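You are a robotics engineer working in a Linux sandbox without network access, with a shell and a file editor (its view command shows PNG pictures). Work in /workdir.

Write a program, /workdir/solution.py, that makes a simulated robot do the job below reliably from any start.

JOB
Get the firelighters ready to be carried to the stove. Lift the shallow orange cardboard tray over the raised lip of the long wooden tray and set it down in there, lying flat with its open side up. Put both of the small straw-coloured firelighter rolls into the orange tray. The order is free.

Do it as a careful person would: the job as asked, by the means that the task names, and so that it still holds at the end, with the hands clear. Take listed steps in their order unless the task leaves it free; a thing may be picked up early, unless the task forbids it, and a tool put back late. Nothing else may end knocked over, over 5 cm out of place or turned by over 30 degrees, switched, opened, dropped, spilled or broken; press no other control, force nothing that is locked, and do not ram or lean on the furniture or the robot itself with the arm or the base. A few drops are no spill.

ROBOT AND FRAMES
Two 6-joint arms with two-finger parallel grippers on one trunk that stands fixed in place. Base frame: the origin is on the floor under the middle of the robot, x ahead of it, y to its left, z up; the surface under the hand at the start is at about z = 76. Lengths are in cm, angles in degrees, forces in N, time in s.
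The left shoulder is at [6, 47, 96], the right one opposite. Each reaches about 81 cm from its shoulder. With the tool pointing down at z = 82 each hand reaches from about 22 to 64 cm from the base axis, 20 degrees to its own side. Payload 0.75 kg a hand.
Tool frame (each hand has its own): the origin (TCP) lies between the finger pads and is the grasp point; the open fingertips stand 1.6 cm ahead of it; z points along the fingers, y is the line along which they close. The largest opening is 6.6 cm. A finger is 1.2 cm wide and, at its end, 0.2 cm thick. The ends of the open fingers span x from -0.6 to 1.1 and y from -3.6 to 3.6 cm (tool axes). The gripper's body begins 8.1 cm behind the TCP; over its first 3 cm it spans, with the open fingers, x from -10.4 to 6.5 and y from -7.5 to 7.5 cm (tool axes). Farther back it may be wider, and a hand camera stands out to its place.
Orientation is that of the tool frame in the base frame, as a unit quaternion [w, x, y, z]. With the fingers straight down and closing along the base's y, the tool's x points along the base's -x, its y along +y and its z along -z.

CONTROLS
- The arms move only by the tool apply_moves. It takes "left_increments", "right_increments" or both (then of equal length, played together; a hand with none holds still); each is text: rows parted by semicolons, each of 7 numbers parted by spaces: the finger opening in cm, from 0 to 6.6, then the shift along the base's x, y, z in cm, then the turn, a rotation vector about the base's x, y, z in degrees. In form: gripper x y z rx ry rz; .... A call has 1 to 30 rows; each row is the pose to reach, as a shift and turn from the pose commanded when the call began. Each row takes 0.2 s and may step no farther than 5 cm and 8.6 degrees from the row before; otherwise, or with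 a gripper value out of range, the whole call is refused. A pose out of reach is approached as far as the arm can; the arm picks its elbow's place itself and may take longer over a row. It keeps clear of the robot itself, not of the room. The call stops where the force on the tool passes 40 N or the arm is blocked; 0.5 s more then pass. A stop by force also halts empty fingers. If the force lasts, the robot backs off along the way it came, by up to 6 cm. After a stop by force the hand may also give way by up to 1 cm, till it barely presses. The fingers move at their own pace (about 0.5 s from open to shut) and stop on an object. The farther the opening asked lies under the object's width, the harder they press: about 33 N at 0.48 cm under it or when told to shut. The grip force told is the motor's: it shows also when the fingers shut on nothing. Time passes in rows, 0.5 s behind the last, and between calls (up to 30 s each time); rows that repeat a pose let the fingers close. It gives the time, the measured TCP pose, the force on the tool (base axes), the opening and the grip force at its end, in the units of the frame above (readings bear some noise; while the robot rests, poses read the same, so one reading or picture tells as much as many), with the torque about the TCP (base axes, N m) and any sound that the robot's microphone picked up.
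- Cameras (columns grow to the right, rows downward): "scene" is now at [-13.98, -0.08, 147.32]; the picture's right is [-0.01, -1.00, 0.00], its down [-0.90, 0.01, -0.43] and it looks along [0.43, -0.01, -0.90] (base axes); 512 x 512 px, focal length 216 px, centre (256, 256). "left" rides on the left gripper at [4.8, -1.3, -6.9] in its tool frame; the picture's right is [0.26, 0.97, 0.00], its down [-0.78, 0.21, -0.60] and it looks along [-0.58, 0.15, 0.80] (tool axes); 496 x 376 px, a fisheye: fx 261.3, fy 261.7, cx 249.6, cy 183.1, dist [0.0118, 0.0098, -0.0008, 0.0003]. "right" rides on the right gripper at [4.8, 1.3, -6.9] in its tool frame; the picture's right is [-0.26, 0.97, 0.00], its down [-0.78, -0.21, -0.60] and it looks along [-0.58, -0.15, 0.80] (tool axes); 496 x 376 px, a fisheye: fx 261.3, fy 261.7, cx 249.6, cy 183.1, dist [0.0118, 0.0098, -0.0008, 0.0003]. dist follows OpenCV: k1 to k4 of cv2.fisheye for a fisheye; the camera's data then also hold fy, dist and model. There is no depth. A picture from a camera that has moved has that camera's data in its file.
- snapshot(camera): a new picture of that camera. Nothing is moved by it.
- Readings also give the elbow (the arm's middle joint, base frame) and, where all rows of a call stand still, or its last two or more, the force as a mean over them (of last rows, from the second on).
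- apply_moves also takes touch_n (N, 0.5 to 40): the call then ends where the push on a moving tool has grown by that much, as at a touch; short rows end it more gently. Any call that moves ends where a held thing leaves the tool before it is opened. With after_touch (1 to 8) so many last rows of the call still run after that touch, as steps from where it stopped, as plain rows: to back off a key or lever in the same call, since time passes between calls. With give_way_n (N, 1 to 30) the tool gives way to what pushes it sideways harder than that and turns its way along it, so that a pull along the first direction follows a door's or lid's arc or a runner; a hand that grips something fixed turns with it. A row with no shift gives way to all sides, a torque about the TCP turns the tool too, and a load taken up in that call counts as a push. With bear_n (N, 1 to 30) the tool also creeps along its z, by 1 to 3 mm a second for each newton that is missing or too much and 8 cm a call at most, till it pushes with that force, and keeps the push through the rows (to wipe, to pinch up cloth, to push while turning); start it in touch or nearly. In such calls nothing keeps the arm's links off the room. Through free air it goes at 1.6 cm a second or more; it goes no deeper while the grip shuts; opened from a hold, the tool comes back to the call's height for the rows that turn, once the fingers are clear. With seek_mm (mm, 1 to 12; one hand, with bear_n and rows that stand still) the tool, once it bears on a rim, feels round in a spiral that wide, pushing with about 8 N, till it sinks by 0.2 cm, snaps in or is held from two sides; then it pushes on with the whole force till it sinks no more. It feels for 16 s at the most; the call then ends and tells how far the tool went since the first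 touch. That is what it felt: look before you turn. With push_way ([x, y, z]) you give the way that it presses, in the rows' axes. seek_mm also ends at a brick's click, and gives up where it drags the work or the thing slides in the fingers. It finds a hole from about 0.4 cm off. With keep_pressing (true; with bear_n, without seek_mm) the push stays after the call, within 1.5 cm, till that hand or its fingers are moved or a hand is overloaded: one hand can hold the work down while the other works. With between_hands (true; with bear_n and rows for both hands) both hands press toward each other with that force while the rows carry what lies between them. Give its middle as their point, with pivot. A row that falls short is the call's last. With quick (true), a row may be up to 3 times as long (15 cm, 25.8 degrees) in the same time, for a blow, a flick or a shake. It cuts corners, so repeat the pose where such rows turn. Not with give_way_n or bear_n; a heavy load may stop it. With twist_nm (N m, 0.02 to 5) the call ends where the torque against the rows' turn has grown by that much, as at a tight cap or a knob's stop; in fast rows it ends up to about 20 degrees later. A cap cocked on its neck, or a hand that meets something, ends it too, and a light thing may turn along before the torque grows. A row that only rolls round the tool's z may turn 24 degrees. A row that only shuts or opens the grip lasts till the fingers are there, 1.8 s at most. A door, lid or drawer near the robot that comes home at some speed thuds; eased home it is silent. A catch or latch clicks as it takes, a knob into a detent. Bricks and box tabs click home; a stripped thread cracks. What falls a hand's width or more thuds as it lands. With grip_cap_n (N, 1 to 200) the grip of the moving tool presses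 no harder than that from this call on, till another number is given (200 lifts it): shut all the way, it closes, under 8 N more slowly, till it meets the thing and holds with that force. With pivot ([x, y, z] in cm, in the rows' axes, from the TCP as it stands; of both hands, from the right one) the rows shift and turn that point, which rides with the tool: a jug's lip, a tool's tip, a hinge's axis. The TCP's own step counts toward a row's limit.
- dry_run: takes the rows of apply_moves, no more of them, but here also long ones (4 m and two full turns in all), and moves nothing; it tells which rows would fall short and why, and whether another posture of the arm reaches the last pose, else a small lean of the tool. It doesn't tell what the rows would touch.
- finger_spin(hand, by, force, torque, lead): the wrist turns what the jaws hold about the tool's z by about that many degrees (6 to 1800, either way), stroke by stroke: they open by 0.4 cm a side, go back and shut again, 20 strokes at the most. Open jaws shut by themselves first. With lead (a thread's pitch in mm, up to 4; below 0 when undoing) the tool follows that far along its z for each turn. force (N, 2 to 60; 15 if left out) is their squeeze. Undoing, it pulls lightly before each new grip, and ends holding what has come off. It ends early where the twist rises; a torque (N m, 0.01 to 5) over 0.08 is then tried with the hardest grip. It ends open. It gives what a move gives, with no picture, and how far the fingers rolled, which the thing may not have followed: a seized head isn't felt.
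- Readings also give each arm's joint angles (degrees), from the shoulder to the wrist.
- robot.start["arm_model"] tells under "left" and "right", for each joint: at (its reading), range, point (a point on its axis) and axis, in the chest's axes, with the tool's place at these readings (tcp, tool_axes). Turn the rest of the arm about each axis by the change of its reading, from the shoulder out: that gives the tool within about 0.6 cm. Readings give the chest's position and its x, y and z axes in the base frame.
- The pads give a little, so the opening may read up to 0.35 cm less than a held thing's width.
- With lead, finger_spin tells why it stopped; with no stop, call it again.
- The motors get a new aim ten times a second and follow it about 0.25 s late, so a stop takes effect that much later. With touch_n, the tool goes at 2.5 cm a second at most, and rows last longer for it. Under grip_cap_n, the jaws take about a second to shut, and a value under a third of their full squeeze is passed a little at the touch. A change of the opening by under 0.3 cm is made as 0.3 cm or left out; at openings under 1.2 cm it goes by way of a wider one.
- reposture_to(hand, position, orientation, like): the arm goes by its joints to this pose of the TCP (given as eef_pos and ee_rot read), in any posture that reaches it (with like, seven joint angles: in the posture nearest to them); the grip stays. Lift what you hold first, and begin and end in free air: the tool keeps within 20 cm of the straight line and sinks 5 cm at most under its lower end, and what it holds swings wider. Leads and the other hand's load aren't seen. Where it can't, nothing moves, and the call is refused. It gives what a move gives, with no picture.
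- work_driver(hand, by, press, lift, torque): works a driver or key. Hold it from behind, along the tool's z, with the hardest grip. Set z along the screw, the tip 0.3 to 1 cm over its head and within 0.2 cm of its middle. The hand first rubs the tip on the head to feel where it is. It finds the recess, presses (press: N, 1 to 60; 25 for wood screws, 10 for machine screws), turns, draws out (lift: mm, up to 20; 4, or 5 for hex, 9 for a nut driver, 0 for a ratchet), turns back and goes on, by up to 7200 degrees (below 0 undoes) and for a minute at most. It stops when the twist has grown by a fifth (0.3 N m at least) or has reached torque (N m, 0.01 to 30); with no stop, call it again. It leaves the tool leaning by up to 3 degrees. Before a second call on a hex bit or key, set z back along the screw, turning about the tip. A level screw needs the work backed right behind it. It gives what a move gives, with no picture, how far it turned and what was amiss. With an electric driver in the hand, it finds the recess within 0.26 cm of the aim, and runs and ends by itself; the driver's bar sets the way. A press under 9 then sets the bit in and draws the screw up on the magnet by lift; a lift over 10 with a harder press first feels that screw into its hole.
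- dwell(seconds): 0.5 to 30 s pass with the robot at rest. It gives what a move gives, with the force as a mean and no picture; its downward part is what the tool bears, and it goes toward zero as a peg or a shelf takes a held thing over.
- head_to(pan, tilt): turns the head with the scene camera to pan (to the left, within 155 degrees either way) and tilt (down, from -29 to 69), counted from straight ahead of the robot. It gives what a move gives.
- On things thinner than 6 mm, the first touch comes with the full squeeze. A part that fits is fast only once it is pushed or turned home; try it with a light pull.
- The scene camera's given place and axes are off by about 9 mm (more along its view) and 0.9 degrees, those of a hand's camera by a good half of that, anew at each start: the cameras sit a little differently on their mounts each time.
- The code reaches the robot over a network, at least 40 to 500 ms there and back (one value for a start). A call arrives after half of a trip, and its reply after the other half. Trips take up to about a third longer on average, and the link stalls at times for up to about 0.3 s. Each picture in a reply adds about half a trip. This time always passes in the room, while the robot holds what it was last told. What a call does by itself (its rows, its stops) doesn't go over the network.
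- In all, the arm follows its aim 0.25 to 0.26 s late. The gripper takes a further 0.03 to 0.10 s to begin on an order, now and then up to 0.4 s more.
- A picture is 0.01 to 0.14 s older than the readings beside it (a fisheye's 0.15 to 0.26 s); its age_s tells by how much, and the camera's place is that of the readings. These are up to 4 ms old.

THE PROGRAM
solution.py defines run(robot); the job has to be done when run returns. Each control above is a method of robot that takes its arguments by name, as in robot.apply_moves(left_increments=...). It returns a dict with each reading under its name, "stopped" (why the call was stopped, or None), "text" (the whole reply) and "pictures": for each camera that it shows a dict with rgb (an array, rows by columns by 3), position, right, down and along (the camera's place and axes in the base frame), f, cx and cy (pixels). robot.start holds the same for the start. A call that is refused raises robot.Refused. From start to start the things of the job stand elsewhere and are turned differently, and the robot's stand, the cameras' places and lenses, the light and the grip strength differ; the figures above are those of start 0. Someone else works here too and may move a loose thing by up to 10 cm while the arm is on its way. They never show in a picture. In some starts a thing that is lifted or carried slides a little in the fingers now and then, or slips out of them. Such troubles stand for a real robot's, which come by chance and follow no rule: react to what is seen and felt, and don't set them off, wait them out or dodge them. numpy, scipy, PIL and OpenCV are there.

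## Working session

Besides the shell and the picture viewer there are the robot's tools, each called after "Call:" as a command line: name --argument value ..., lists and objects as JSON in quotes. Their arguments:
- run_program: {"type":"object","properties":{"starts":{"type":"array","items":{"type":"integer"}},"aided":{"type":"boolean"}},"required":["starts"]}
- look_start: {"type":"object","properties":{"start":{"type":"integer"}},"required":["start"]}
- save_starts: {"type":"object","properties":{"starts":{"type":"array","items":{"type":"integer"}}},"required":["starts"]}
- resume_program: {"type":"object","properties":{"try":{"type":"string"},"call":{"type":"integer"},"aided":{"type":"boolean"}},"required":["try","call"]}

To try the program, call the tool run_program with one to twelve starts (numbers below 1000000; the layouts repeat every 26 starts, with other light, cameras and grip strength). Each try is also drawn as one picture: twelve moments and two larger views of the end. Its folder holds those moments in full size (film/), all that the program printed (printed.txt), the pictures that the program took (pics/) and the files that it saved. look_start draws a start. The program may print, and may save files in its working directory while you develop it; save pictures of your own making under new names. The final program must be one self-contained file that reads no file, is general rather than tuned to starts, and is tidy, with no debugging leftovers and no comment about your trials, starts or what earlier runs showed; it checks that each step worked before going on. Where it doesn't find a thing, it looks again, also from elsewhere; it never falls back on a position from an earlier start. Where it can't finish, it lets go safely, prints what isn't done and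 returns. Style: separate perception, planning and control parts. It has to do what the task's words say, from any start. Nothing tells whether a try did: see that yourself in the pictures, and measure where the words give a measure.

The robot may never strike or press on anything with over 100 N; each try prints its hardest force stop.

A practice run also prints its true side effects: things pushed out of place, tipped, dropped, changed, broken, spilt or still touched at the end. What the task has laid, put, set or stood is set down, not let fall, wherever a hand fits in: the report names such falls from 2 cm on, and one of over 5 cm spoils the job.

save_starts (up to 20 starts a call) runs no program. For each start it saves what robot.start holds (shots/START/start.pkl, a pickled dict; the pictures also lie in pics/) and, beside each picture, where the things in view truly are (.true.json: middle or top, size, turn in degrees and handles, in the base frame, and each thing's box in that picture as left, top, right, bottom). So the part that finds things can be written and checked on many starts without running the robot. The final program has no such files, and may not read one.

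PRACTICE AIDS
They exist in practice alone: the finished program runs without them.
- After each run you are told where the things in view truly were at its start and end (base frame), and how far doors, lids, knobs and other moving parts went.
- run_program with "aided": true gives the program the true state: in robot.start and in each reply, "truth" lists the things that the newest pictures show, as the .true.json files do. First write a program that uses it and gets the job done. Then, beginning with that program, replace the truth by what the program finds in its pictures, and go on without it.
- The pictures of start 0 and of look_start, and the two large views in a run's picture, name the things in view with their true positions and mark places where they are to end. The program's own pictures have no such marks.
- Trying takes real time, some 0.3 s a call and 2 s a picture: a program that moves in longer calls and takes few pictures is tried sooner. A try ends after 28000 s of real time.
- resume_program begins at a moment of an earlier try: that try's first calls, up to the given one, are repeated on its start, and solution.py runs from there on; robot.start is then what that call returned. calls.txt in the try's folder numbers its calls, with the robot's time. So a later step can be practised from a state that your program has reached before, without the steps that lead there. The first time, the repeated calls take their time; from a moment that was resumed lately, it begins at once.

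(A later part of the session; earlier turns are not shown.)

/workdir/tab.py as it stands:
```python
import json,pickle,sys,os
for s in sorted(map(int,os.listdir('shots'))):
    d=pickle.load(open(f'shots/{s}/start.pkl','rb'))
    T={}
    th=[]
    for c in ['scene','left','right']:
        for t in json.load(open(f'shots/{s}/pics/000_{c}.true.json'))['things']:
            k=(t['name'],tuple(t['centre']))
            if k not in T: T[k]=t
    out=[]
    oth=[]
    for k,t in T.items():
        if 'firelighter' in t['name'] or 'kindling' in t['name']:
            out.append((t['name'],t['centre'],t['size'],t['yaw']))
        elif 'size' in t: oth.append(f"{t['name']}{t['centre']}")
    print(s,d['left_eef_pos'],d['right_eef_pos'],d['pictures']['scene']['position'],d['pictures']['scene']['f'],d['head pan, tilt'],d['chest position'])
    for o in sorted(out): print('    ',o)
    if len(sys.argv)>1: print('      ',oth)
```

```bash
cd /workdir; mkdir -p v; cat > mont.py <<'E'
import pickle,sys,cv2,numpy as np
def top(p,x0=10,x1=80,y0=-45,y1=45,s=5,z=77):
    xs=np.arange(x1,x0,-1/s); ys=np.arange(y1,y0,-1/s)
    X,Y=np.meshgrid(xs,ys,indexing='ij')
    P=np.stack([X,Y,np.full_like(X,z)],-1)-p['position']
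    u=P@p['right']/(P@p['along'])*p['f']+p['cx']; v=P@p['down']/(P@p['along'])*p['f']+p['cy']
    return cv2.remap(p['rgb'],u.astype('f4'),v.astype('f4'),cv2.INTER_CUBIC)
for k in range(3):
    ims=[]
    for s in range(k*12,k*12+12):
        d=pickle.load(open(f'shots/{s}/start.pkl','rb'))
        im=top(d['pictures']['scene'])[...,::-1].copy()
        cv2.putText(im,str(s),(5,20),0,.7,(0,255,0),2)
        ims.append(im)
    cv2.imwrite(f'v/m{k}.png',np.vstack([np.hstack(ims[i*3:i*3+3]) for i in range(4)]))
E
python3 mont.py; python3 tab.py 1 | grep "^       " | head -26 | cut -c1-600
```

```text
       ['photo slide[50.0, -13.5, 76.1]', 'photo slide[50.0, -20.0, 76.1]', 'photo slide[57.0, -13.5, 76.1]', 'photo slide[57.0, -20.0, 76.1]', 'counting money jar[60.5, -32.0, 83.0]', 'slide viewer[64.3, 0.0, 80.2]', 'coin[49.0, -41.0, 76.1]', 'battery tester[54.0, 40.0, 77.3]']
       ['photo slide[50.0, -13.5, 76.1]', 'photo slide[50.0, -20.0, 76.1]', 'battery tester[54.0, 40.0, 77.3]', 'rechargeable battery[61.0, 32.0, 76.7]', 'photo slide[57.0, -13.5, 76.1]', 'photo slide[57.0, -20.0, 76.1]', 'rechargeable battery[65.0, 32.0, 76.7]', 'counting money jar[60.5, -32.0, 83.0]', 'slide viewer[64.3, 0.0, 80.2]']
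       ['photo slide[55.0, -18.5, 76.1]', 'photo slide[55.0, -25.0, 76.1]', 'photo slide[62.0, -18.5, 76.1]', 'photo slide[62.0, -25.0, 76.1]']
       ['photo slide[50.0, -23.5, 76.1]', 'battery tester[54.0, 30.0, 77.3]', 'rechargeable battery[61.0, 22.0, 76.7]', 'photo slide[50.0, -30.0, 76.1]', 'photo slide[57.0, -23.5, 76.1]', 'rechargeable battery[65.0, 22.0, 76.7]', 'slide viewer[64.3, -10.0, 80.2]', 'photo slide[57.0, -30.0, 76.1]']
       ['photo slide[55.0, -18.5, 76.1]', 'photo slide[55.0, -25.0, 76.1]', 'photo slide[62.0, -18.5, 76.1]', 'photo slide[62.0, -25.0, 76.1]']
       ['photo slide[50.0, -20.0, 76.1]', 'photo slide[50.0, -13.5, 76.1]', 'photo slide[57.0, -20.0, 76.1]', 'photo slide[57.0, -13.5, 76.1]', 'counting money jar[60.5, -32.0, 83.0]', 'coin[49.0, -41.0, 76.1]', 'coin[53.0, -41.0, 76.1]', 'coin[49.5, -44.6, 76.1]', 'slide viewer[64.3, 0.0, 80.2]', 'coin[57.1, -41.0, 76.1]']
       ['photo slide[50.0, -18.5, 76.1]', 'battery tester[54.0, 35.0, 77.3]', 'photo slide[50.0, -25.0, 76.1]', 'rechargeable battery[61.0, 27.0, 76.7]', 'photo slide[57.0, -18.5, 76.1]']
       ['photo slide[50.0, -23.5, 76.1]', 'photo slide[50.0, -30.0, 76.1]', 'photo slide[57.0, -23.5, 76.1]', 'photo slide[57.0, -30.0, 76.1]', 'slide viewer[64.3, -10.0, 80.2]', 'battery tester[54.0, 30.0, 77.3]']
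       ['photo slide[50.0, -13.5, 76.1]', 'photo slide[50.0, -20.0, 76.1]', 'photo slide[57.0, -13.5, 76.1]', 'photo slide[57.0, -20.0, 76.1]', 'counting money jar[60.5, -32.0, 83.0]', 'slide viewer[64.3, 0.0, 80.2]', 'rechargeable battery[61.0, 32.0, 76.7]', 'battery tester[54.0, 40.0, 77.3]', 'coin[49.0, -41.0, 76.1]']
       ['photo slide[55.0, -28.5, 76.1]', 'photo slide[55.0, -35.0, 76.1]', 'photo slide[62.0, -28.5, 76.1]', 'photo slide[62.0, -35.0, 76.1]', 'slide viewer[69.3, -15.0, 80.2]', 'battery tester[59.0, 25.0, 77.3]', 'rechargeable battery[66.0, 17.0, 76.7]', 'counting money jar[65.5, -47.0, 83.0]']
       ['photo slide[55.0, -8.5, 76.1]', 'photo slide[55.0, -15.0, 76.1]', 'photo slide[62.0, -8.5, 76.1]', 'photo slide[62.0, -15.0, 76.1]', 'counting money jar[65.5, -27.0, 83.0]', 'coin[54.0, -36.0, 76.1]', 'coin[58.0, -36.0, 76.1]', 'battery tester[59.0, 45.0, 77.3]', 'slide viewer[69.3, 5.0, 80.2]']
       ['photo slide[60.0, -13.5, 76.1]', 'photo slide[60.0, -20.0, 76.1]']
       ['photo slide[60.0, -13.5, 76.1]', 'photo slide[60.0, -20.0, 76.1]', 'photo slide[67.0, -13.5, 76.1]', 'photo slide[67.0, -20.0, 76.1]', 'coin[59.0, -41.0, 76.1]', 'counting money jar[70.5, -32.0, 83.0]', 'coin[63.0, -41.0, 76.1]', 'coin[59.5, -44.6, 76.1]', 'slide viewer[74.3, 0.0, 80.2]', 'coin[63.8, -44.6, 76.1]']
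       ['photo slide[55.0, -18.5, 76.1]', 'photo slide[55.0, -25.0, 76.1]', 'photo slide[62.0, -18.5, 76.1]', 'photo slide[62.0, -25.0, 76.1]', 'counting money jar[65.5, -37.0, 83.0]', 'slide viewer[69.3, -5.0, 80.2]', 'coin[54.0, -46.0, 76.1]', 'coin[54.5, -49.6, 76.1]']
       ['photo slide[55.0, -25.0, 76.1]', 'photo slide[55.0, -18.5, 76.1]', 'counting money jar[65.5, -37.0, 83.0]', 'photo slide[62.0, -25.0, 76.1]', 'coin[54.0, -46.0, 76.1]', 'photo slide[62.0, -18.5, 76.1]', 'coin[58.0, -46.0, 76.1]', 'coin[54.5, -49.6, 76.1]', 'coin[53.5, -53.2, 76.1]']
       ['battery tester[54.0, 40.0, 77.3]', 'rechargeable battery[61.0, 32.0, 76.7]', 'photo slide[50.0, -13.5, 76.1]', 'rechargeable battery[65.0, 32.0, 76.7]', 'photo slide[50.0, -20.0, 76.1]', 'slide viewer[64.3, 0.0, 80.2]', 'photo slide[57.0, -13.5, 76.1]', 'photo slide[57.0, -20.0, 76.1]']
       ['photo slide[50.0, -13.5, 76.1]', 'photo slide[50.0, -20.0, 76.1]', 'photo slide[57.0, -13.5, 76.1]', 'photo slide[57.0, -20.0, 76.1]', 'counting money jar[60.5, -32.0, 83.0]', 'coin[49.0, -41.0, 76.1]']
       ['photo slide[55.0, -25.0, 76.1]', 'photo slide[55.0, -18.5, 76.1]', 'photo slide[62.0, -25.0, 76.1]', 'photo slide[62.0, -18.5, 76.1]', 'counting money jar[65.5, -37.0, 83.0]', 'coin[54.0, -46.0, 76.1]', 'coin[58.1, -46.0, 76.1]', 'coin[54.6, -49.6, 76.1]', 'slide viewer[69.3, -5.0, 80.2]']
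       ['battery tester[59.0, 45.0, 77.3]', 'rechargeable battery[66.0, 37.0, 76.7]', 'photo slide[55.0, -8.5, 76.1]', 'photo slide[55.0, -15.0, 76.1]', 'rechargeable battery[70.0, 37.0, 76.7]', 'photo slide[62.0, -8.5, 76.1]', 'photo slide[62.0, -15.0, 76.1]', 'slide viewer[69.3, 5.0, 80.2]']
       []
       ['photo slide[55.0, -25.0, 76.1]', 'photo slide[55.0, -18.5, 76.1]', 'photo slide[62.0, -25.0, 76.1]', 'photo slide[62.0, -18.5, 76.1]', 'counting money jar[65.5, -37.0, 83.0]', 'coin[54.0, -46.0, 76.1]', 'coin[58.0, -46.0, 76.1]', 'coin[54.5, -49.6, 76.1]', 'coin[62.1, -46.0, 76.1]']
       ['photo slide[50.0, -18.5, 76.1]', 'photo slide[50.0, -25.0, 76.1]', 'photo slide[57.0, -18.5, 76.1]', 'photo slide[57.0, -25.0, 76.1]', 'slide viewer[64.3, -5.0, 80.2]', 'counting money jar[60.5, -37.0, 83.0]', 'coin[49.0, -46.0, 76.1]', 'coin[53.0, -46.0, 76.1]']
       ['photo slide[50.0, -13.5, 76.1]', 'photo slide[50.0, -20.0, 76.1]', 'battery tester[54.0, 40.0, 77.3]', 'rechargeable battery[61.0, 32.0, 76.7]', 'photo slide[57.0, -13.5, 76.1]', 'photo slide[57.0, -20.0, 76.1]', 'rechargeable battery[65.0, 32.0, 76.7]', 'slide viewer[64.3, 0.0, 80.2]', 'counting money jar[60.5, -32.0, 83.0]']
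       ['photo slide[50.0, -23.5, 76.1]', 'photo slide[50.0, -30.0, 76.1]', 'photo slide[57.0, -23.5, 76.1]', 'photo slide[57.0, -30.0, 76.1]', 'battery tester[54.0, 30.0, 77.3]', 'slide viewer[64.3, -10.0, 80.2]', 'counting money jar[60.5, -42.0, 83.0]', 'rechargeable battery[61.0, 22.0, 76.7]', 'rechargeable battery[65.0, 22.0, 76.7]']
       ['photo slide[65.0, -18.5, 76.1]', 'photo slide[65.0, -25.0, 76.1]', 'photo slide[72.0, -18.5, 76.1]', 'photo slide[72.0, -25.0, 76.1]']
       ['photo slide[55.0, -25.0, 76.1]', 'counting money jar[65.5, -37.0, 83.0]', 'photo slide[55.0, -18.5, 76.1]', 'coin[54.0, -46.0, 76.1]', 'photo slide[62.0, -25.0, 76.1]', 'coin[58.0, -46.0, 76.1]', 'photo slide[62.0, -18.5, 76.1]', 'coin[62.1, -46.0, 76.1]', 'coin[53.5, -53.2, 76.1]', 'coin[63.0, -49.6, 76.1]']
```

View /workdir/v/m0.png

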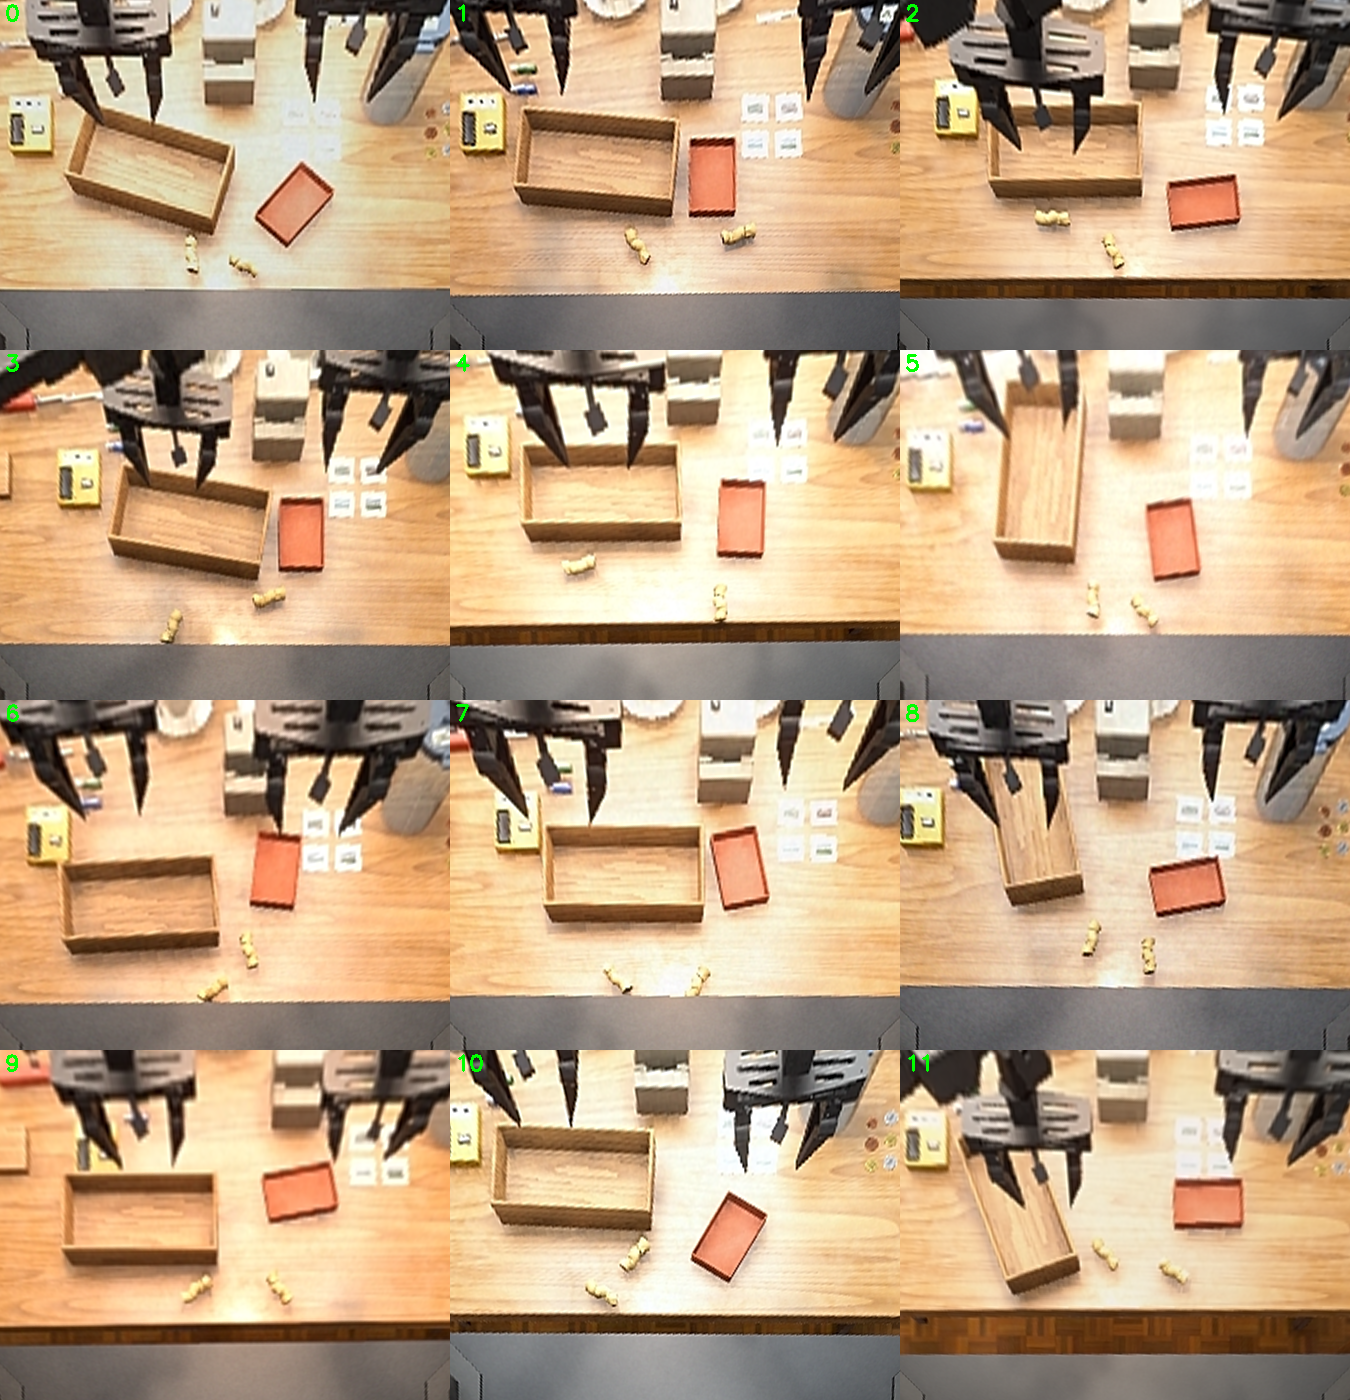

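View /workdir/v/m1.png

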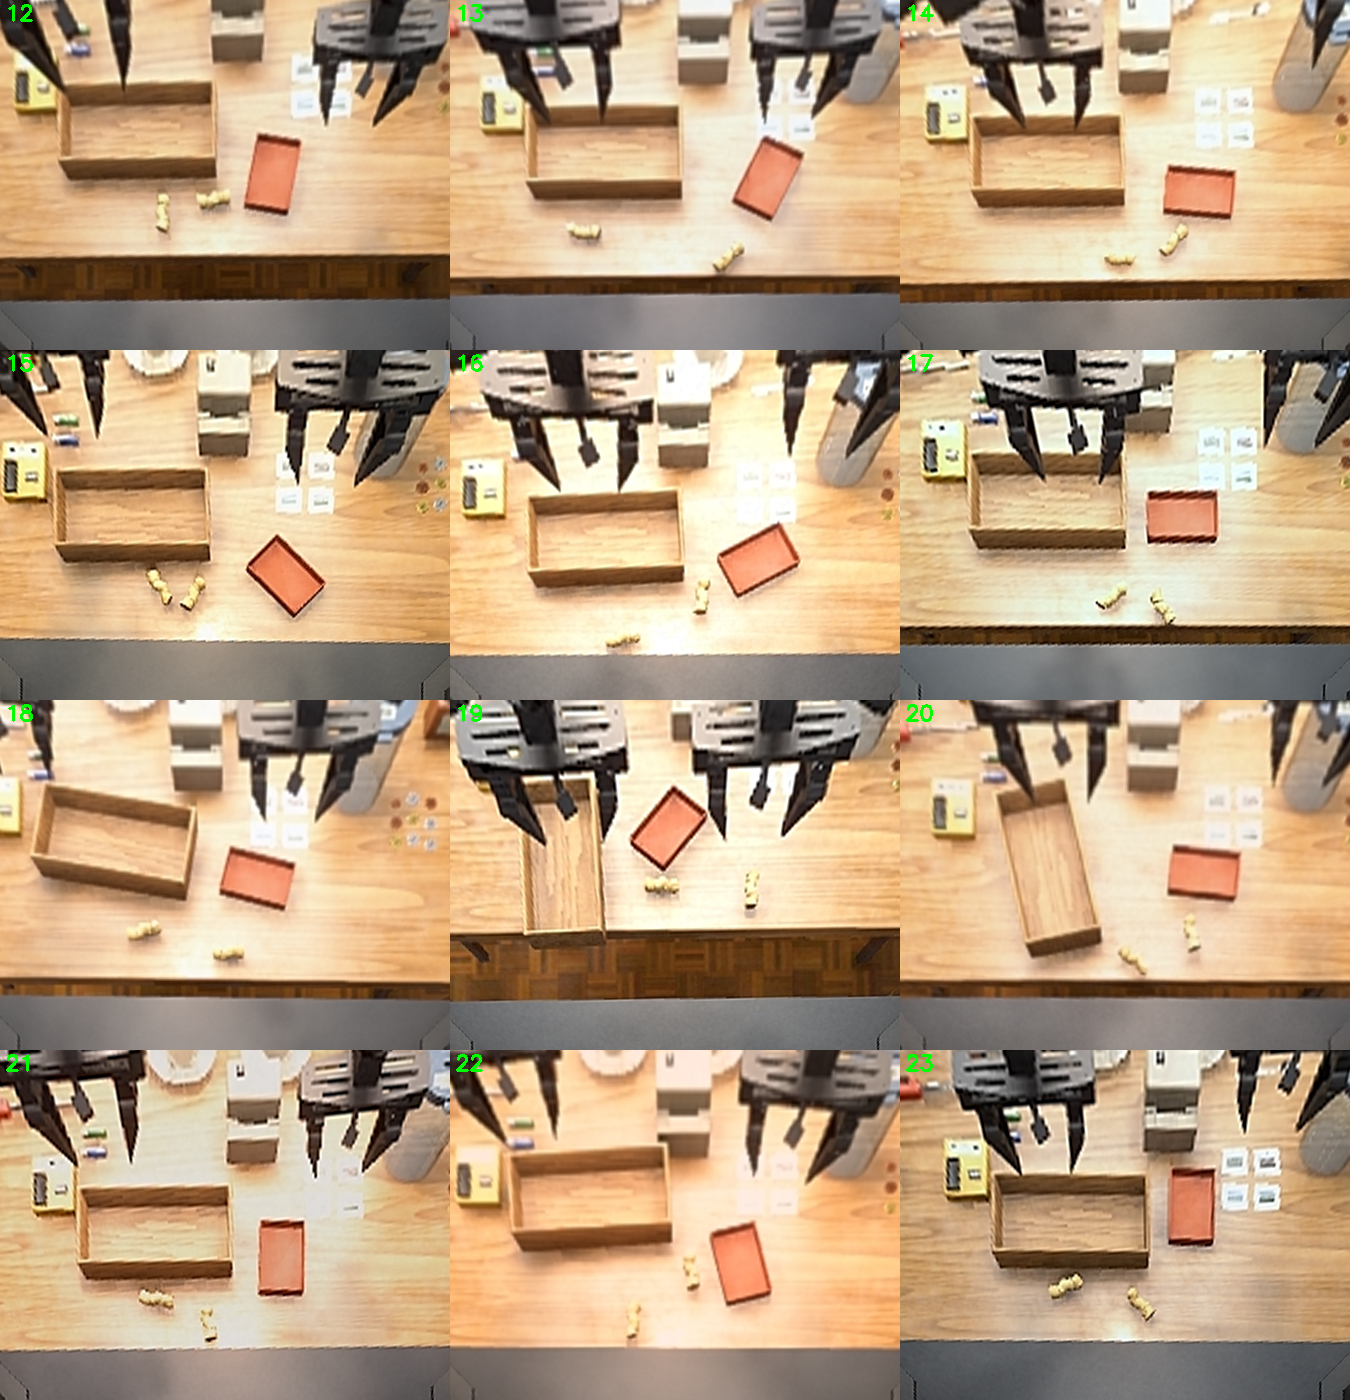

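```bash
cd /workdir; python3 -c "
import pickle,cv2,numpy as np
ims=[]
for s in [0,3,7,13,21,24]:
    d=pickle.load(open(f'shots/{s}/start.pkl','rb'))
    ims.append(np.vstack([d['pictures'][c]['rgb'][...,::-1] for c in ['left','right']]))
    print([(d['pictures'][c]['f'],d['pictures'][c]['cx'],d['pictures'][c]['cy']) for c in ['left','right']])
cv2.imwrite('v/h.png',np.vstack([np.hstack(ims[:3]),np.hstack(ims[3:])]))
d=pickle.load(open(f'shots/0/start.pkl','rb'))
cv2.imwrite('v/s.png',cv2.resize(d['pictures']['scene']['rgb'][...,::-1],None,fx=2.5,fy=2.5,interpolation=cv2.INTER_CUBIC))
"
```

```text
[(261.3, 249.6, 183.1), (261.3, 249.6, 183.1)]
[(261.3, 249.6, 183.1), (261.3, 249.6, 183.1)]
[(261.3, 249.6, 183.1), (261.3, 249.6, 183.1)]
[(261.3, 249.6, 183.1), (261.3, 249.6, 183.1)]
[(261.3, 249.6, 183.1), (261.3, 249.6, 183.1)]
[(261.3, 249.6, 183.1), (261.3, 249.6, 183.1)]
```

View /workdir/v/h.png

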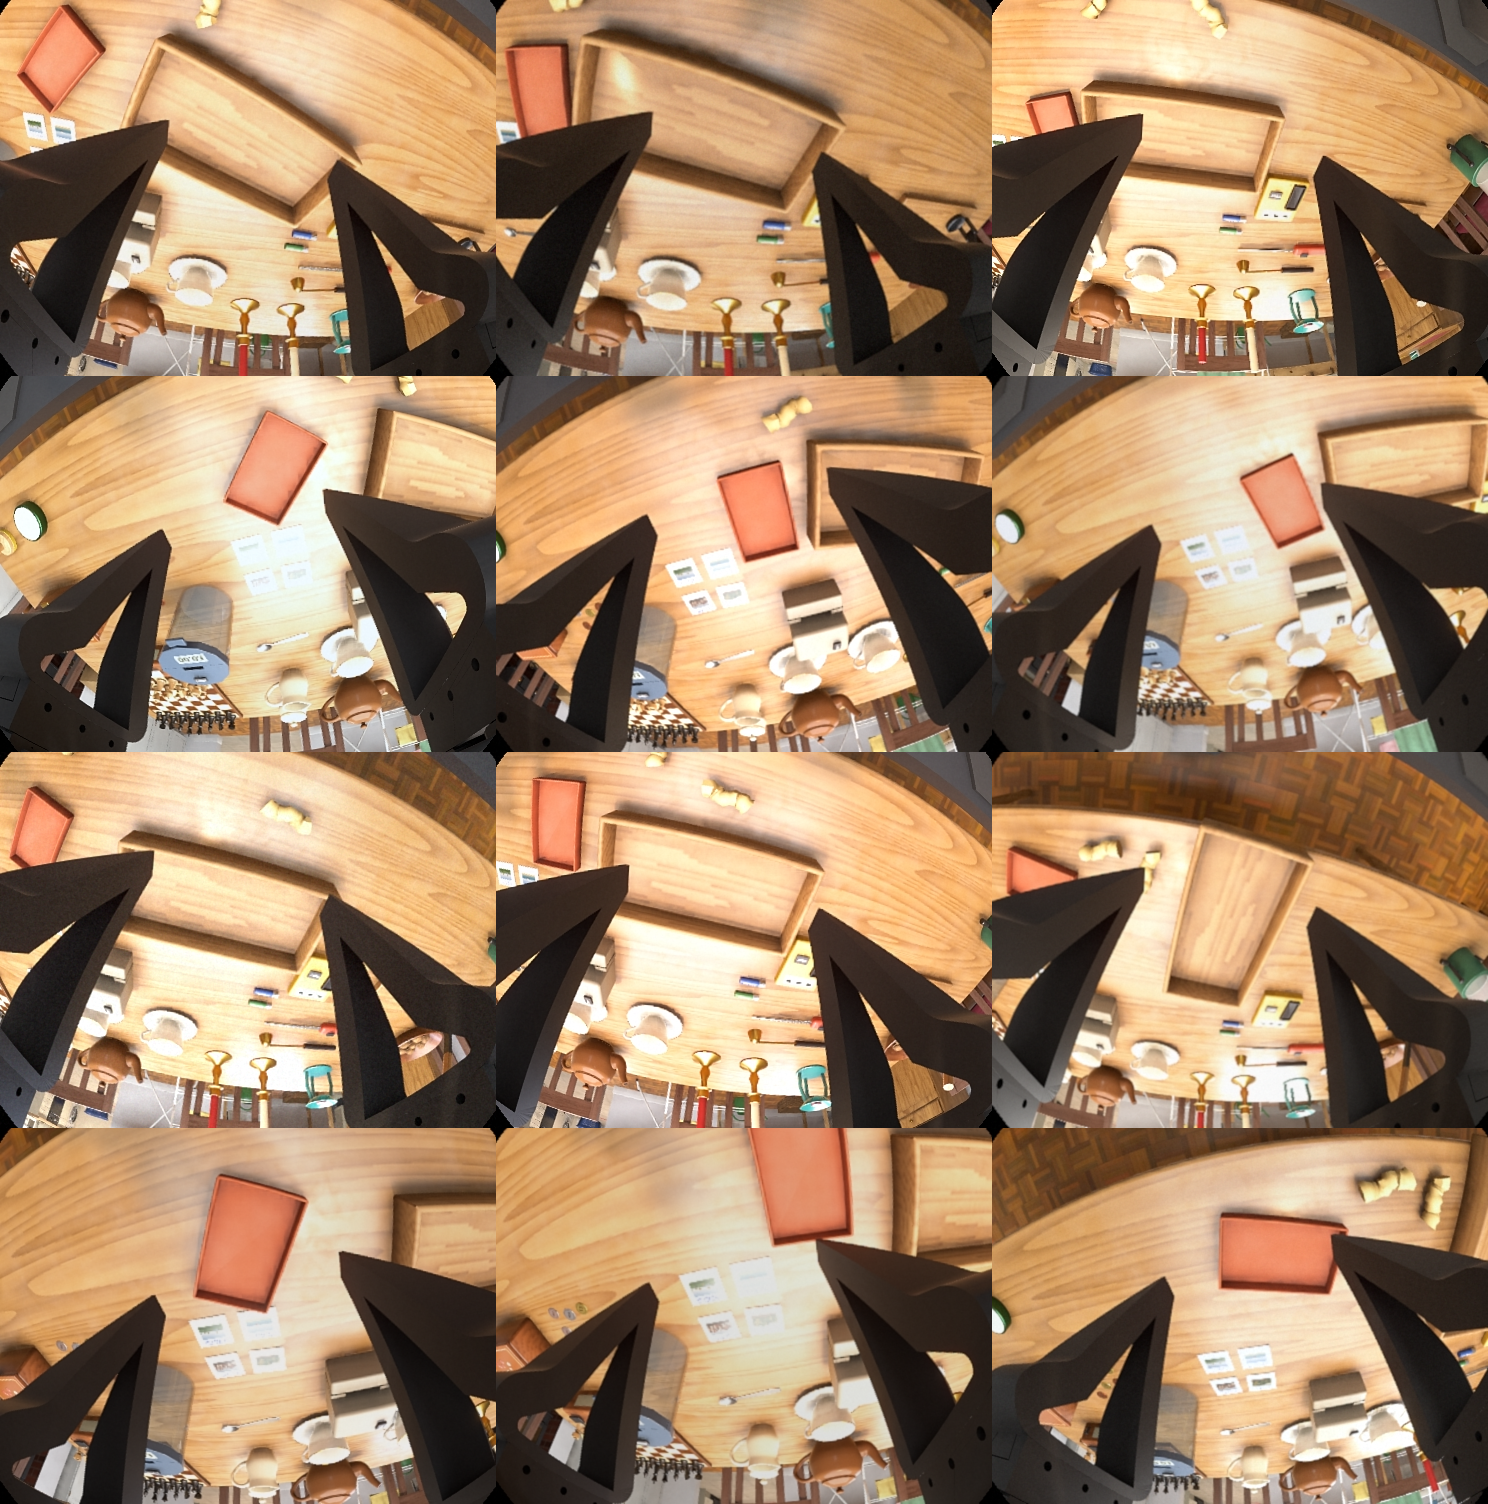

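View /workdir/v/s.png

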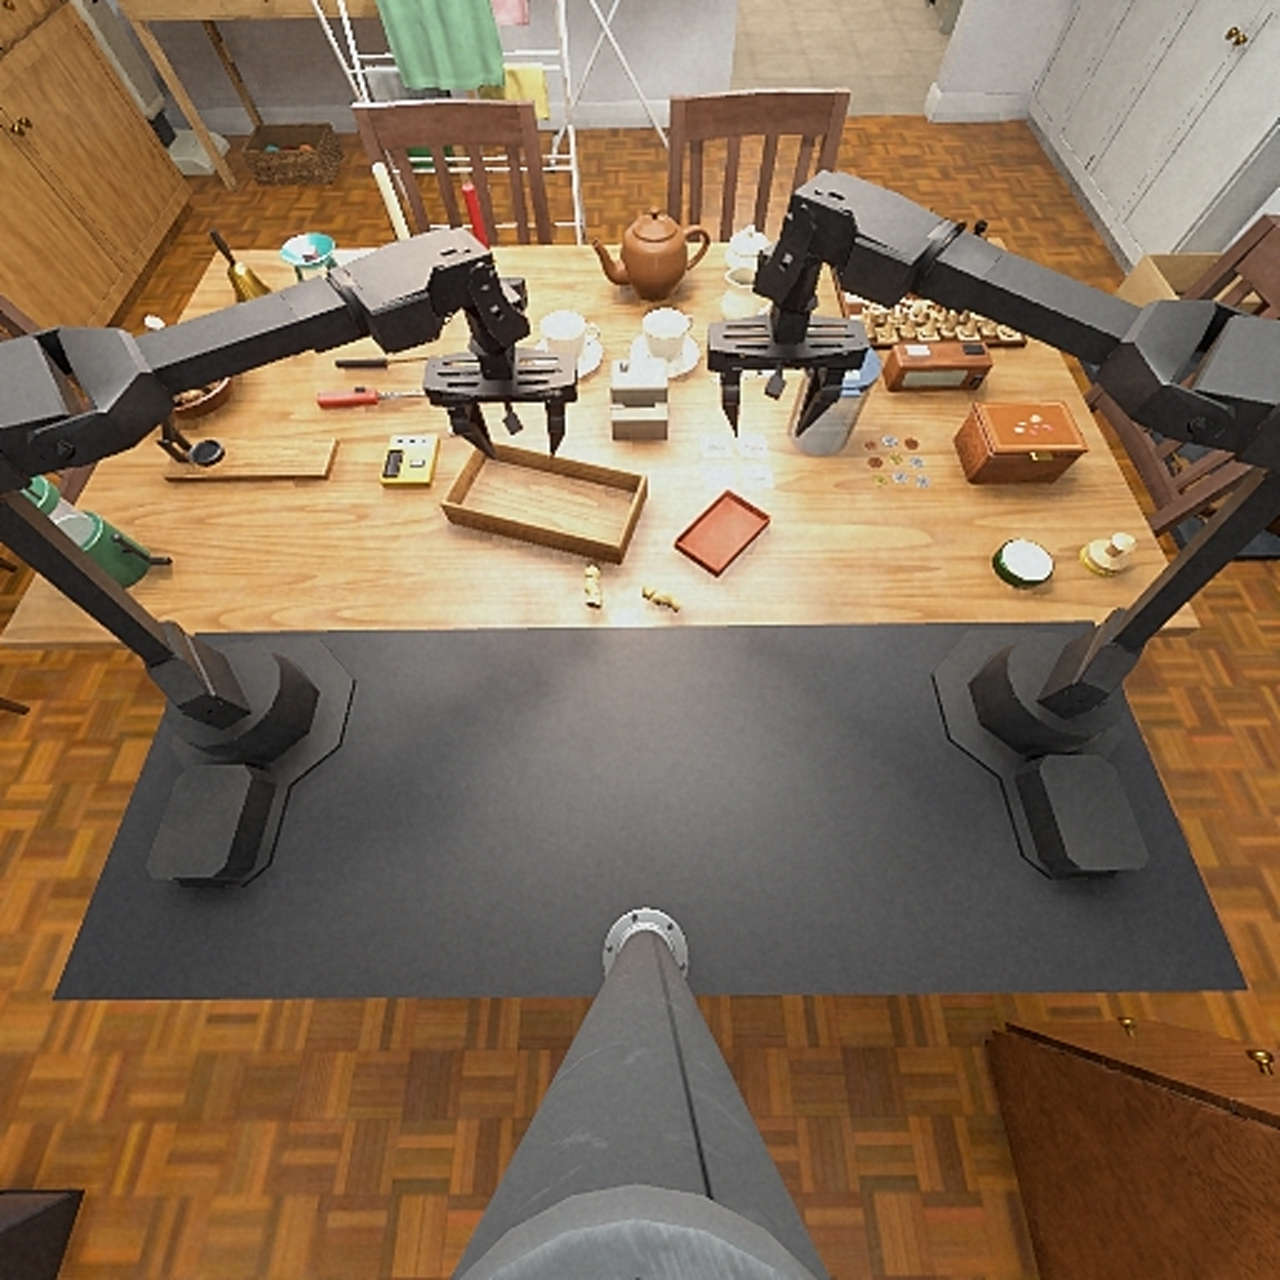

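```bash
cd /workdir; mkdir -p dev; cat > dev/probe1.py <<'E'
import numpy as np, pickle, math
from scipy.spatial.transform import Rotation as Rot
LOG=[]
class R:
    def __init__(s,robot): s.r=robot; s.last=robot.start; s.grip={'left':6.6,'right':6.6}; LOG.append(('start',{},robot.start))
    def call(s,name,**k):
        o=getattr(s.r,name)(**k); LOG.append((name,k,o))
        if 'left_eef_pos' in o: s.last=o
        return o
    def pose(s,h):
        q=s.last[h+'_ee_rot']; return np.array(s.last[h+'_eef_pos'],float),Rot.from_quat([q[1],q[2],q[3],q[0]])
    def go(s,h,p,rot,grip=None,step=2.5,hold=1,tag='',**k):
        if grip is not None: s.grip[h]=grip
        p0,r0=s.pose(h); d=np.array(p)-p0; rv=(rot*r0.inv()).as_rotvec(degrees=True)
        n=int(max(1,math.ceil(np.linalg.norm(d)/step),math.ceil(np.linalg.norm(rv)/8)))
        n=min(n,30-hold)
        rows=[np.r_[s.grip[h],d*min(1,(i+1)/n),rv*min(1,(i+1)/n)] for i in range(n+hold)]
        o=s.call('apply_moves',**{h+'_increments':';'.join(' '.join('%.3f'%v for v in r) for r in rows)},**k)
        p1,r1=s.pose(h)
        print(len(LOG)-1,tag,h,'t',o['time_s'],'aim',np.round(p,2),'err',np.round(p1-p,2),np.round((r1*rot.inv()).as_rotvec(degrees=True),1),'F',o[h+'_contact_force'],'gap',o[h+'_finger_gap'],o[h+'_grip_force'],o['stopped'],list(o['pictures']))
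        return o
    def rel(s,h,d,grip=None,n=1,hold=1,tag='',**k):
        if grip is not None: s.grip[h]=grip
        d=np.array(d,float)
        rows=[np.r_[s.grip[h],d*min(1,(i+1)/n),0,0,0] for i in range(n+hold)]
        o=s.call('apply_moves',**{h+'_increments':';'.join(' '.join('%.3f'%v for v in r) for r in rows)},**k)
        print(len(LOG)-1,tag,h,'t',o['time_s'],'rel',d,'pos',o[h+'_eef_pos'],o[h+'_ee_rot'],'F',o[h+'_contact_force'],'gap',o[h+'_finger_gap'],o[h+'_grip_force'],o['stopped'])
        return o
def down(yaw): return Rot.from_euler('z',yaw,degrees=True)*Rot.from_quat([0,1,0,0])
def find(o,n): return [t for t in o['truth'] if t['name']==n]
def run(robot):
    try: main(R(robot))
    finally: pickle.dump(LOG,open('log.pkl','wb'))
def main(r):
    print(type(r.last['truth']), str(r.last['truth'])[:300])
    st=r.last
    c=find(st,'firelighter carton')[0]; w=find(st,'kindling tray')[0]; rolls=find(st,'firelighter')
    o=r.go('left',[25,42,102],down(0),tag='park'); print(o['text'])
    r.go('right',[25,-42,102],down(0),tag='park')
    o=r.call('snapshot',camera='scene'); print(o['text'],o.keys())
    a=math.radians(c['yaw']); ax=np.array([math.cos(a),math.sin(a),0]); cc=np.array(c['centre'])
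    if ax[1]>0: ax=-ax
    g=cc+ax*6.9
    yaw=math.degrees(math.atan2(ax[1],ax[0]))+90
    for z in [96,90,86,83,81]:
        r.go('right',[g[0],g[1],z],down(yaw),tag='hover')
        r.call('snapshot',camera='right')
    r.go('right',[g[0],g[1],81],down(yaw),grip=3.5,hold=3,tag='hover')
    r.call('snapshot',camera='right'); r.call('snapshot',camera='scene')
    o=r.rel('right',[0,0,-4.5],n=15,touch_n=4,tag='touch'); print(o['text'])
    r.call('snapshot',camera='right')
    for i in range(3): r.rel('right',[0,0,-0.3],tag='push')
    for i in range(5): r.rel('right',[0,0,0.3],tag='back')
    r.call('snapshot',camera='right')
    o=r.rel('right',[0,0,0],grip=0,hold=7,grip_cap_n=10,tag='close'); print(o['text'])
    r.call('snapshot',camera='right')
    o=r.rel('right',[0,0,8],n=8,tag='lift')
    o=r.call('snapshot',camera='right'); print(find(o,'firelighter carton'))
    r.call('snapshot',camera='scene')
    wy=(w['yaw'])%180
    b=math.radians(wy); wax=-np.array([math.cos(b),math.sin(b),0])
    p=np.array(w['centre'])+wax*6.9; p[2]=86.5
    yaw2=math.degrees(math.atan2(wax[1],wax[0]))+90
    r.go('right',p,down(yaw2),tag='carry'); r.go('right',p,down(yaw2),tag='carry')
    o=r.call('snapshot',camera='right'); print(find(o,'firelighter carton'))
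    r.call('snapshot',camera='scene')
    o=r.rel('right',[0,0,-9],n=20,touch_n=4,tag='set')
    o=r.call('snapshot',camera='right'); print(find(o,'firelighter carton'))
    r.rel('right',[0,0,0],grip=2.5,hold=3,tag='open')
    r.rel('right',[0,0,10],n=6,tag='up')
    o=r.call('snapshot',camera='right'); print(find(o,'firelighter carton'))
    cc=np.array(find(o,'firelighter carton')[0]['centre'])
    r.go('right',[25,-35,98],down(0),tag='park')
    for k,t in enumerate(rolls):
        g=np.array(t['centre']); yaw=(t['yaw']+50+90)%180-90-50
        for z in [92,86,83]:
            r.go('left',[g[0],g[1],z],down(yaw),grip=6.6,tag='hover')
            r.call('snapshot',camera='left')
        r.go('left',[g[0],g[1],78.3],down(yaw),step=1,tag='down')
        r.call('snapshot',camera='left')
        o=r.rel('left',[0,0,0],grip=0,hold=7,grip_cap_n=10,tag='close')
        r.rel('left',[0,0,8],n=8,tag='lift')
        o=r.call('snapshot',camera='left'); print(find(o,'firelighter'))
        p=cc+wax*(3 if k else -3); p[2]=86
        r.go('left',p,down(wy-90),tag='carry'); r.go('left',p,down(wy-90),tag='carry')
        r.call('snapshot',camera='left')
        o=r.rel('left',[0,0,-9],n=20,touch_n=4,tag='set')
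        o=r.call('snapshot',camera='left'); print(find(o,'firelighter'))
        r.rel('left',[0,0,0],grip=3.8,hold=3,tag='open')
        r.rel('left',[0,0,12],n=6,tag='up')
        o=r.call('snapshot',camera='left'); print(find(o,'firelighter'))
    r.go('left',[25,42,102],down(0),tag='park')
    r.call('snapshot',camera='scene')
E
cp dev/probe1.py solution.py
```

```text
(no output)
```

Call:
run_program --starts '[0]' --aided true

```text
start 0: the program ran to its end; ended at 95 s after 82 calls; force stops 0; side effects: none; picture: runs/003_start0/film.png
truly, at the start (base frame, cm): firelighter carton middle [37.9, -13.1, 77.0], turned 138.0 degrees; kindling tray middle [43.9, 15.3, 78.5], turned 73.0 degrees; firelighter middle [25.7, -3.2, 77.3], turned -114.0 degrees; firelighter middle [27.4, 7.5, 77.3], turned 9.0 degrees; photo slide middle [50.0, -13.5, 76.1], turned -90.0 degrees; photo slide middle [50.0, -20.0, 76.1], turned -89.0 degrees; money jar lid middle [59.9, -32.0, 89.8], turned to -0.0 degrees (shut 0.0, open 110.0); photo slide middle [57.0, -13.5, 76.1], turned -92.0 degrees; money jar zero button middle [63.0, -32.0, 90.9], slid to -0.0 (shut 0.0, open 0.2); photo slide middle [57.0, -20.0, 76.1], turned -87.0 degrees; battery tester button middle [52.0, 38.0, 78.4], slid to -0.0 (shut 0.0, open 0.2); counting money jar middle [60.5, -32.0, 83.0], turned -90.0 degrees; slide viewer switch middle [66.9, 2.5, 84.9], turned to -0.0 degrees (shut 0.0, open 24.0); slide viewer middle [64.3, 0.0, 80.2], turned 90.0 degrees; coin middle [49.0, -41.0, 76.1], turned -30.0 degrees; battery tester middle [54.0, 40.0, 77.3], turned -90.0 degrees
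truly, at the end (base frame, cm): firelighter carton middle [28.7, -16.2, 77.0], turned 137.0 degrees; kindling tray middle [43.9, 15.3, 78.5], turned 73.0 degrees; firelighter middle [32.7, -5.8, 77.2], turned -54.0 degrees; firelighter middle [27.9, -10.0, 79.3], turned 10.0 degrees; tin of metal polish middle [31.0, -59.0, 77.1], turned -90.0 degrees; coin middle [49.0, -41.0, 76.1], turned -30.0 degrees; coin middle [49.5, -44.6, 76.1], turned -30.0 degrees; coin middle [48.5, -48.2, 76.1], turned -30.0 degrees; money jar lid middle [59.9, -32.0, 89.8], turned to -0.0 degrees (shut 0.0, open 110.0); coin middle [53.0, -41.0, 76.1], turned -30.0 degrees; photo slide middle [50.0, -20.0, 76.1], turned -89.0 degrees; coin middle [53.8, -44.6, 76.1], turned -30.0 degrees; coin middle [52.9, -48.2, 76.1], turned -30.0 degrees; battery tester middle [54.0, 40.0, 77.3], turned -90.0 degrees; counting money jar middle [60.5, -32.0, 83.0], turned -90.0 degrees; coin middle [57.1, -41.0, 76.1], turned -30.0 degrees
truly, parts that move: money jar lid turns from 0 (shut) to 110 (open) degrees: -0 at the start, -0 to -0 on the way, -0 at the end; money jar zero button slides from 0 (shut) to 2 (open) mm: -0 at the start, -0 to -0 on the way, -0 at the end; battery tester button slides from 0 (shut) to 2 (open) mm: -0 at the start, -0 to -0 on the way, -0 at the end; slide viewer switch turns from 0 (shut) to 24 (open) degrees: -0 at the start, -0 to -0 on the way, -0 at the end; lantern crank turns from 0 (shut) to 360 (open) degrees: 0 at the start, 0 to 0 on the way, 0 at the end; music box lid turns from 0 (shut) to 95 (open) degrees: -0 at the start, -0 to -0 on the way, -0 at the end
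, 'foot_top_z': [76.0, 78.5]}]
62 hover left t 70.0 aim [27.4  7.5 92. ] err [-0.08 -0.1   0.19] [ 2.4 -1.  -0.4] F [9.0, -17.7, -0.6] gap 6.61 0.1 None []
64 hover left t 71.5 aim [27.4  7.5 86. ] err [ 0.04 -0.25  1.59] [-1.9 -1.2  0.6] F [0.1, -2.1, 6.1] gap 6.61 0.2 None []
66 hover left t 72.7 aim [27.4  7.5 83. ] err [ 0.08  0.16 -0.06] [-0.1  0.1 -0.1] F [-0.4, -0.9, 5.5] gap 6.61 0.1 None []
68 down left t 74.5 aim [27.4  7.5 78.3] err [0.12 0.11 0.24] [-0.1  0.1 -0.1] F [1.0, -2.0, 4.7] gap 6.61 0.1 None []
70 close left t 79.8 rel [0. 0. 0.] pos [27.48, 7.72, 78.18] [-0.001, -0.078, 0.997, 0.002] F [-1.2, 0.9, 4.0] gap 2.32 8.8 None
71 lift left t 82.1 rel [0. 0. 8.] pos [27.03, 8.27, 84.34] [-0.009, -0.078, 0.997, 0.019] F [0.4, 0.8, -10.1] gap 2.32 9.1 None
[{'name': 'firelighter', 'centre': [32.7, -5.8, 77.2], 'size': [6.0, 2.4, 2.5], 'yaw': -54.0, 'tilt': 90, 'foot_top_z': [76.0, 78.4]}, {'name': 'firelighter', 'centre': [27.1, 7.5, 83.4], 'size': [6.0, 2.4, 2.5], 'yaw': 9.0, 'tilt': 0, 'foot_top_z': [82.2, 84.7]}]
73 carry left t 84.2 aim [ 27.82 -19.07  86.  ] err [ 0.07 10.38  0.89] [-1.   0.2 11. ] F [-5.6, 16.3, 0.5] gap 2.32 9.2 None []
74 carry left t 85.0 aim [ 27.82 -19.07  86.  ] err [ 0.04 10.3   0.88] [-1.2  0.1 10.9] F [-4.6, 13.3, 1.5] gap 2.32 9.4 None []
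76 set left t 86.1 rel [ 0.  0. -9.] pos [27.85, -8.79, 87.38] [0.002, 0.056, 0.998, -0.011] F [-2.9, 7.5, 3.0] gap 2.32 9.2 stopped in row 2 (left hand): the force on the tool changed by as much as was asked; the commanded pose now lies on the row's line, as far along as the tool got
[{'name': 'firelighter', 'centre': [32.7, -5.8, 77.2], 'size': [6.0, 2.4, 2.5], 'yaw': -54.0, 'tilt': 90, 'foot_top_z': [76.0, 78.4]}, {'name': 'firelighter', 'centre': [27.8, -9.9, 86.5], 'size': [6.0, 2.4, 2.5], 'yaw': -5.0, 'tilt': 3, 'foot_top_z': [85.1, 87.8]}]
78 open left t 88.8 rel [0. 0. 0.] pos [27.9, -8.85, 87.89] [0.003, 0.056, 0.998, -0.015] F [-0.7, 2.7, 0.3] gap 3.81 0.0 None
79 up left t 89.5 rel [ 0.  0. 12.] pos [27.9, -8.86, 87.9] [0.003, 0.056, 0.998, -0.015] F [-1.5, 2.0, 1.1] gap 3.81 0.0 None
[{'name': 'firelighter', 'centre': [32.7, -5.8, 77.2], 'size': [6.0, 2.4, 2.5], 'yaw': -54.0, 'tilt': 90, 'foot_top_z': [76.0, 78.4]}, {'name': 'firelighter', 'centre': [27.9, -10.0, 79.3], 'size': [6.0, 2.4, 2.5], 'yaw': 10.0, 'tilt': 0, 'foot_top_z': [78.0, 80.5]}]
81 park left t 94.8 aim [ 25  42 102] err [ 0.16 -0.34  1.11] [-1.1  0.3 -0.2] F [10.5, -4.8, 3.4] gap 3.81 0.2 None []
```

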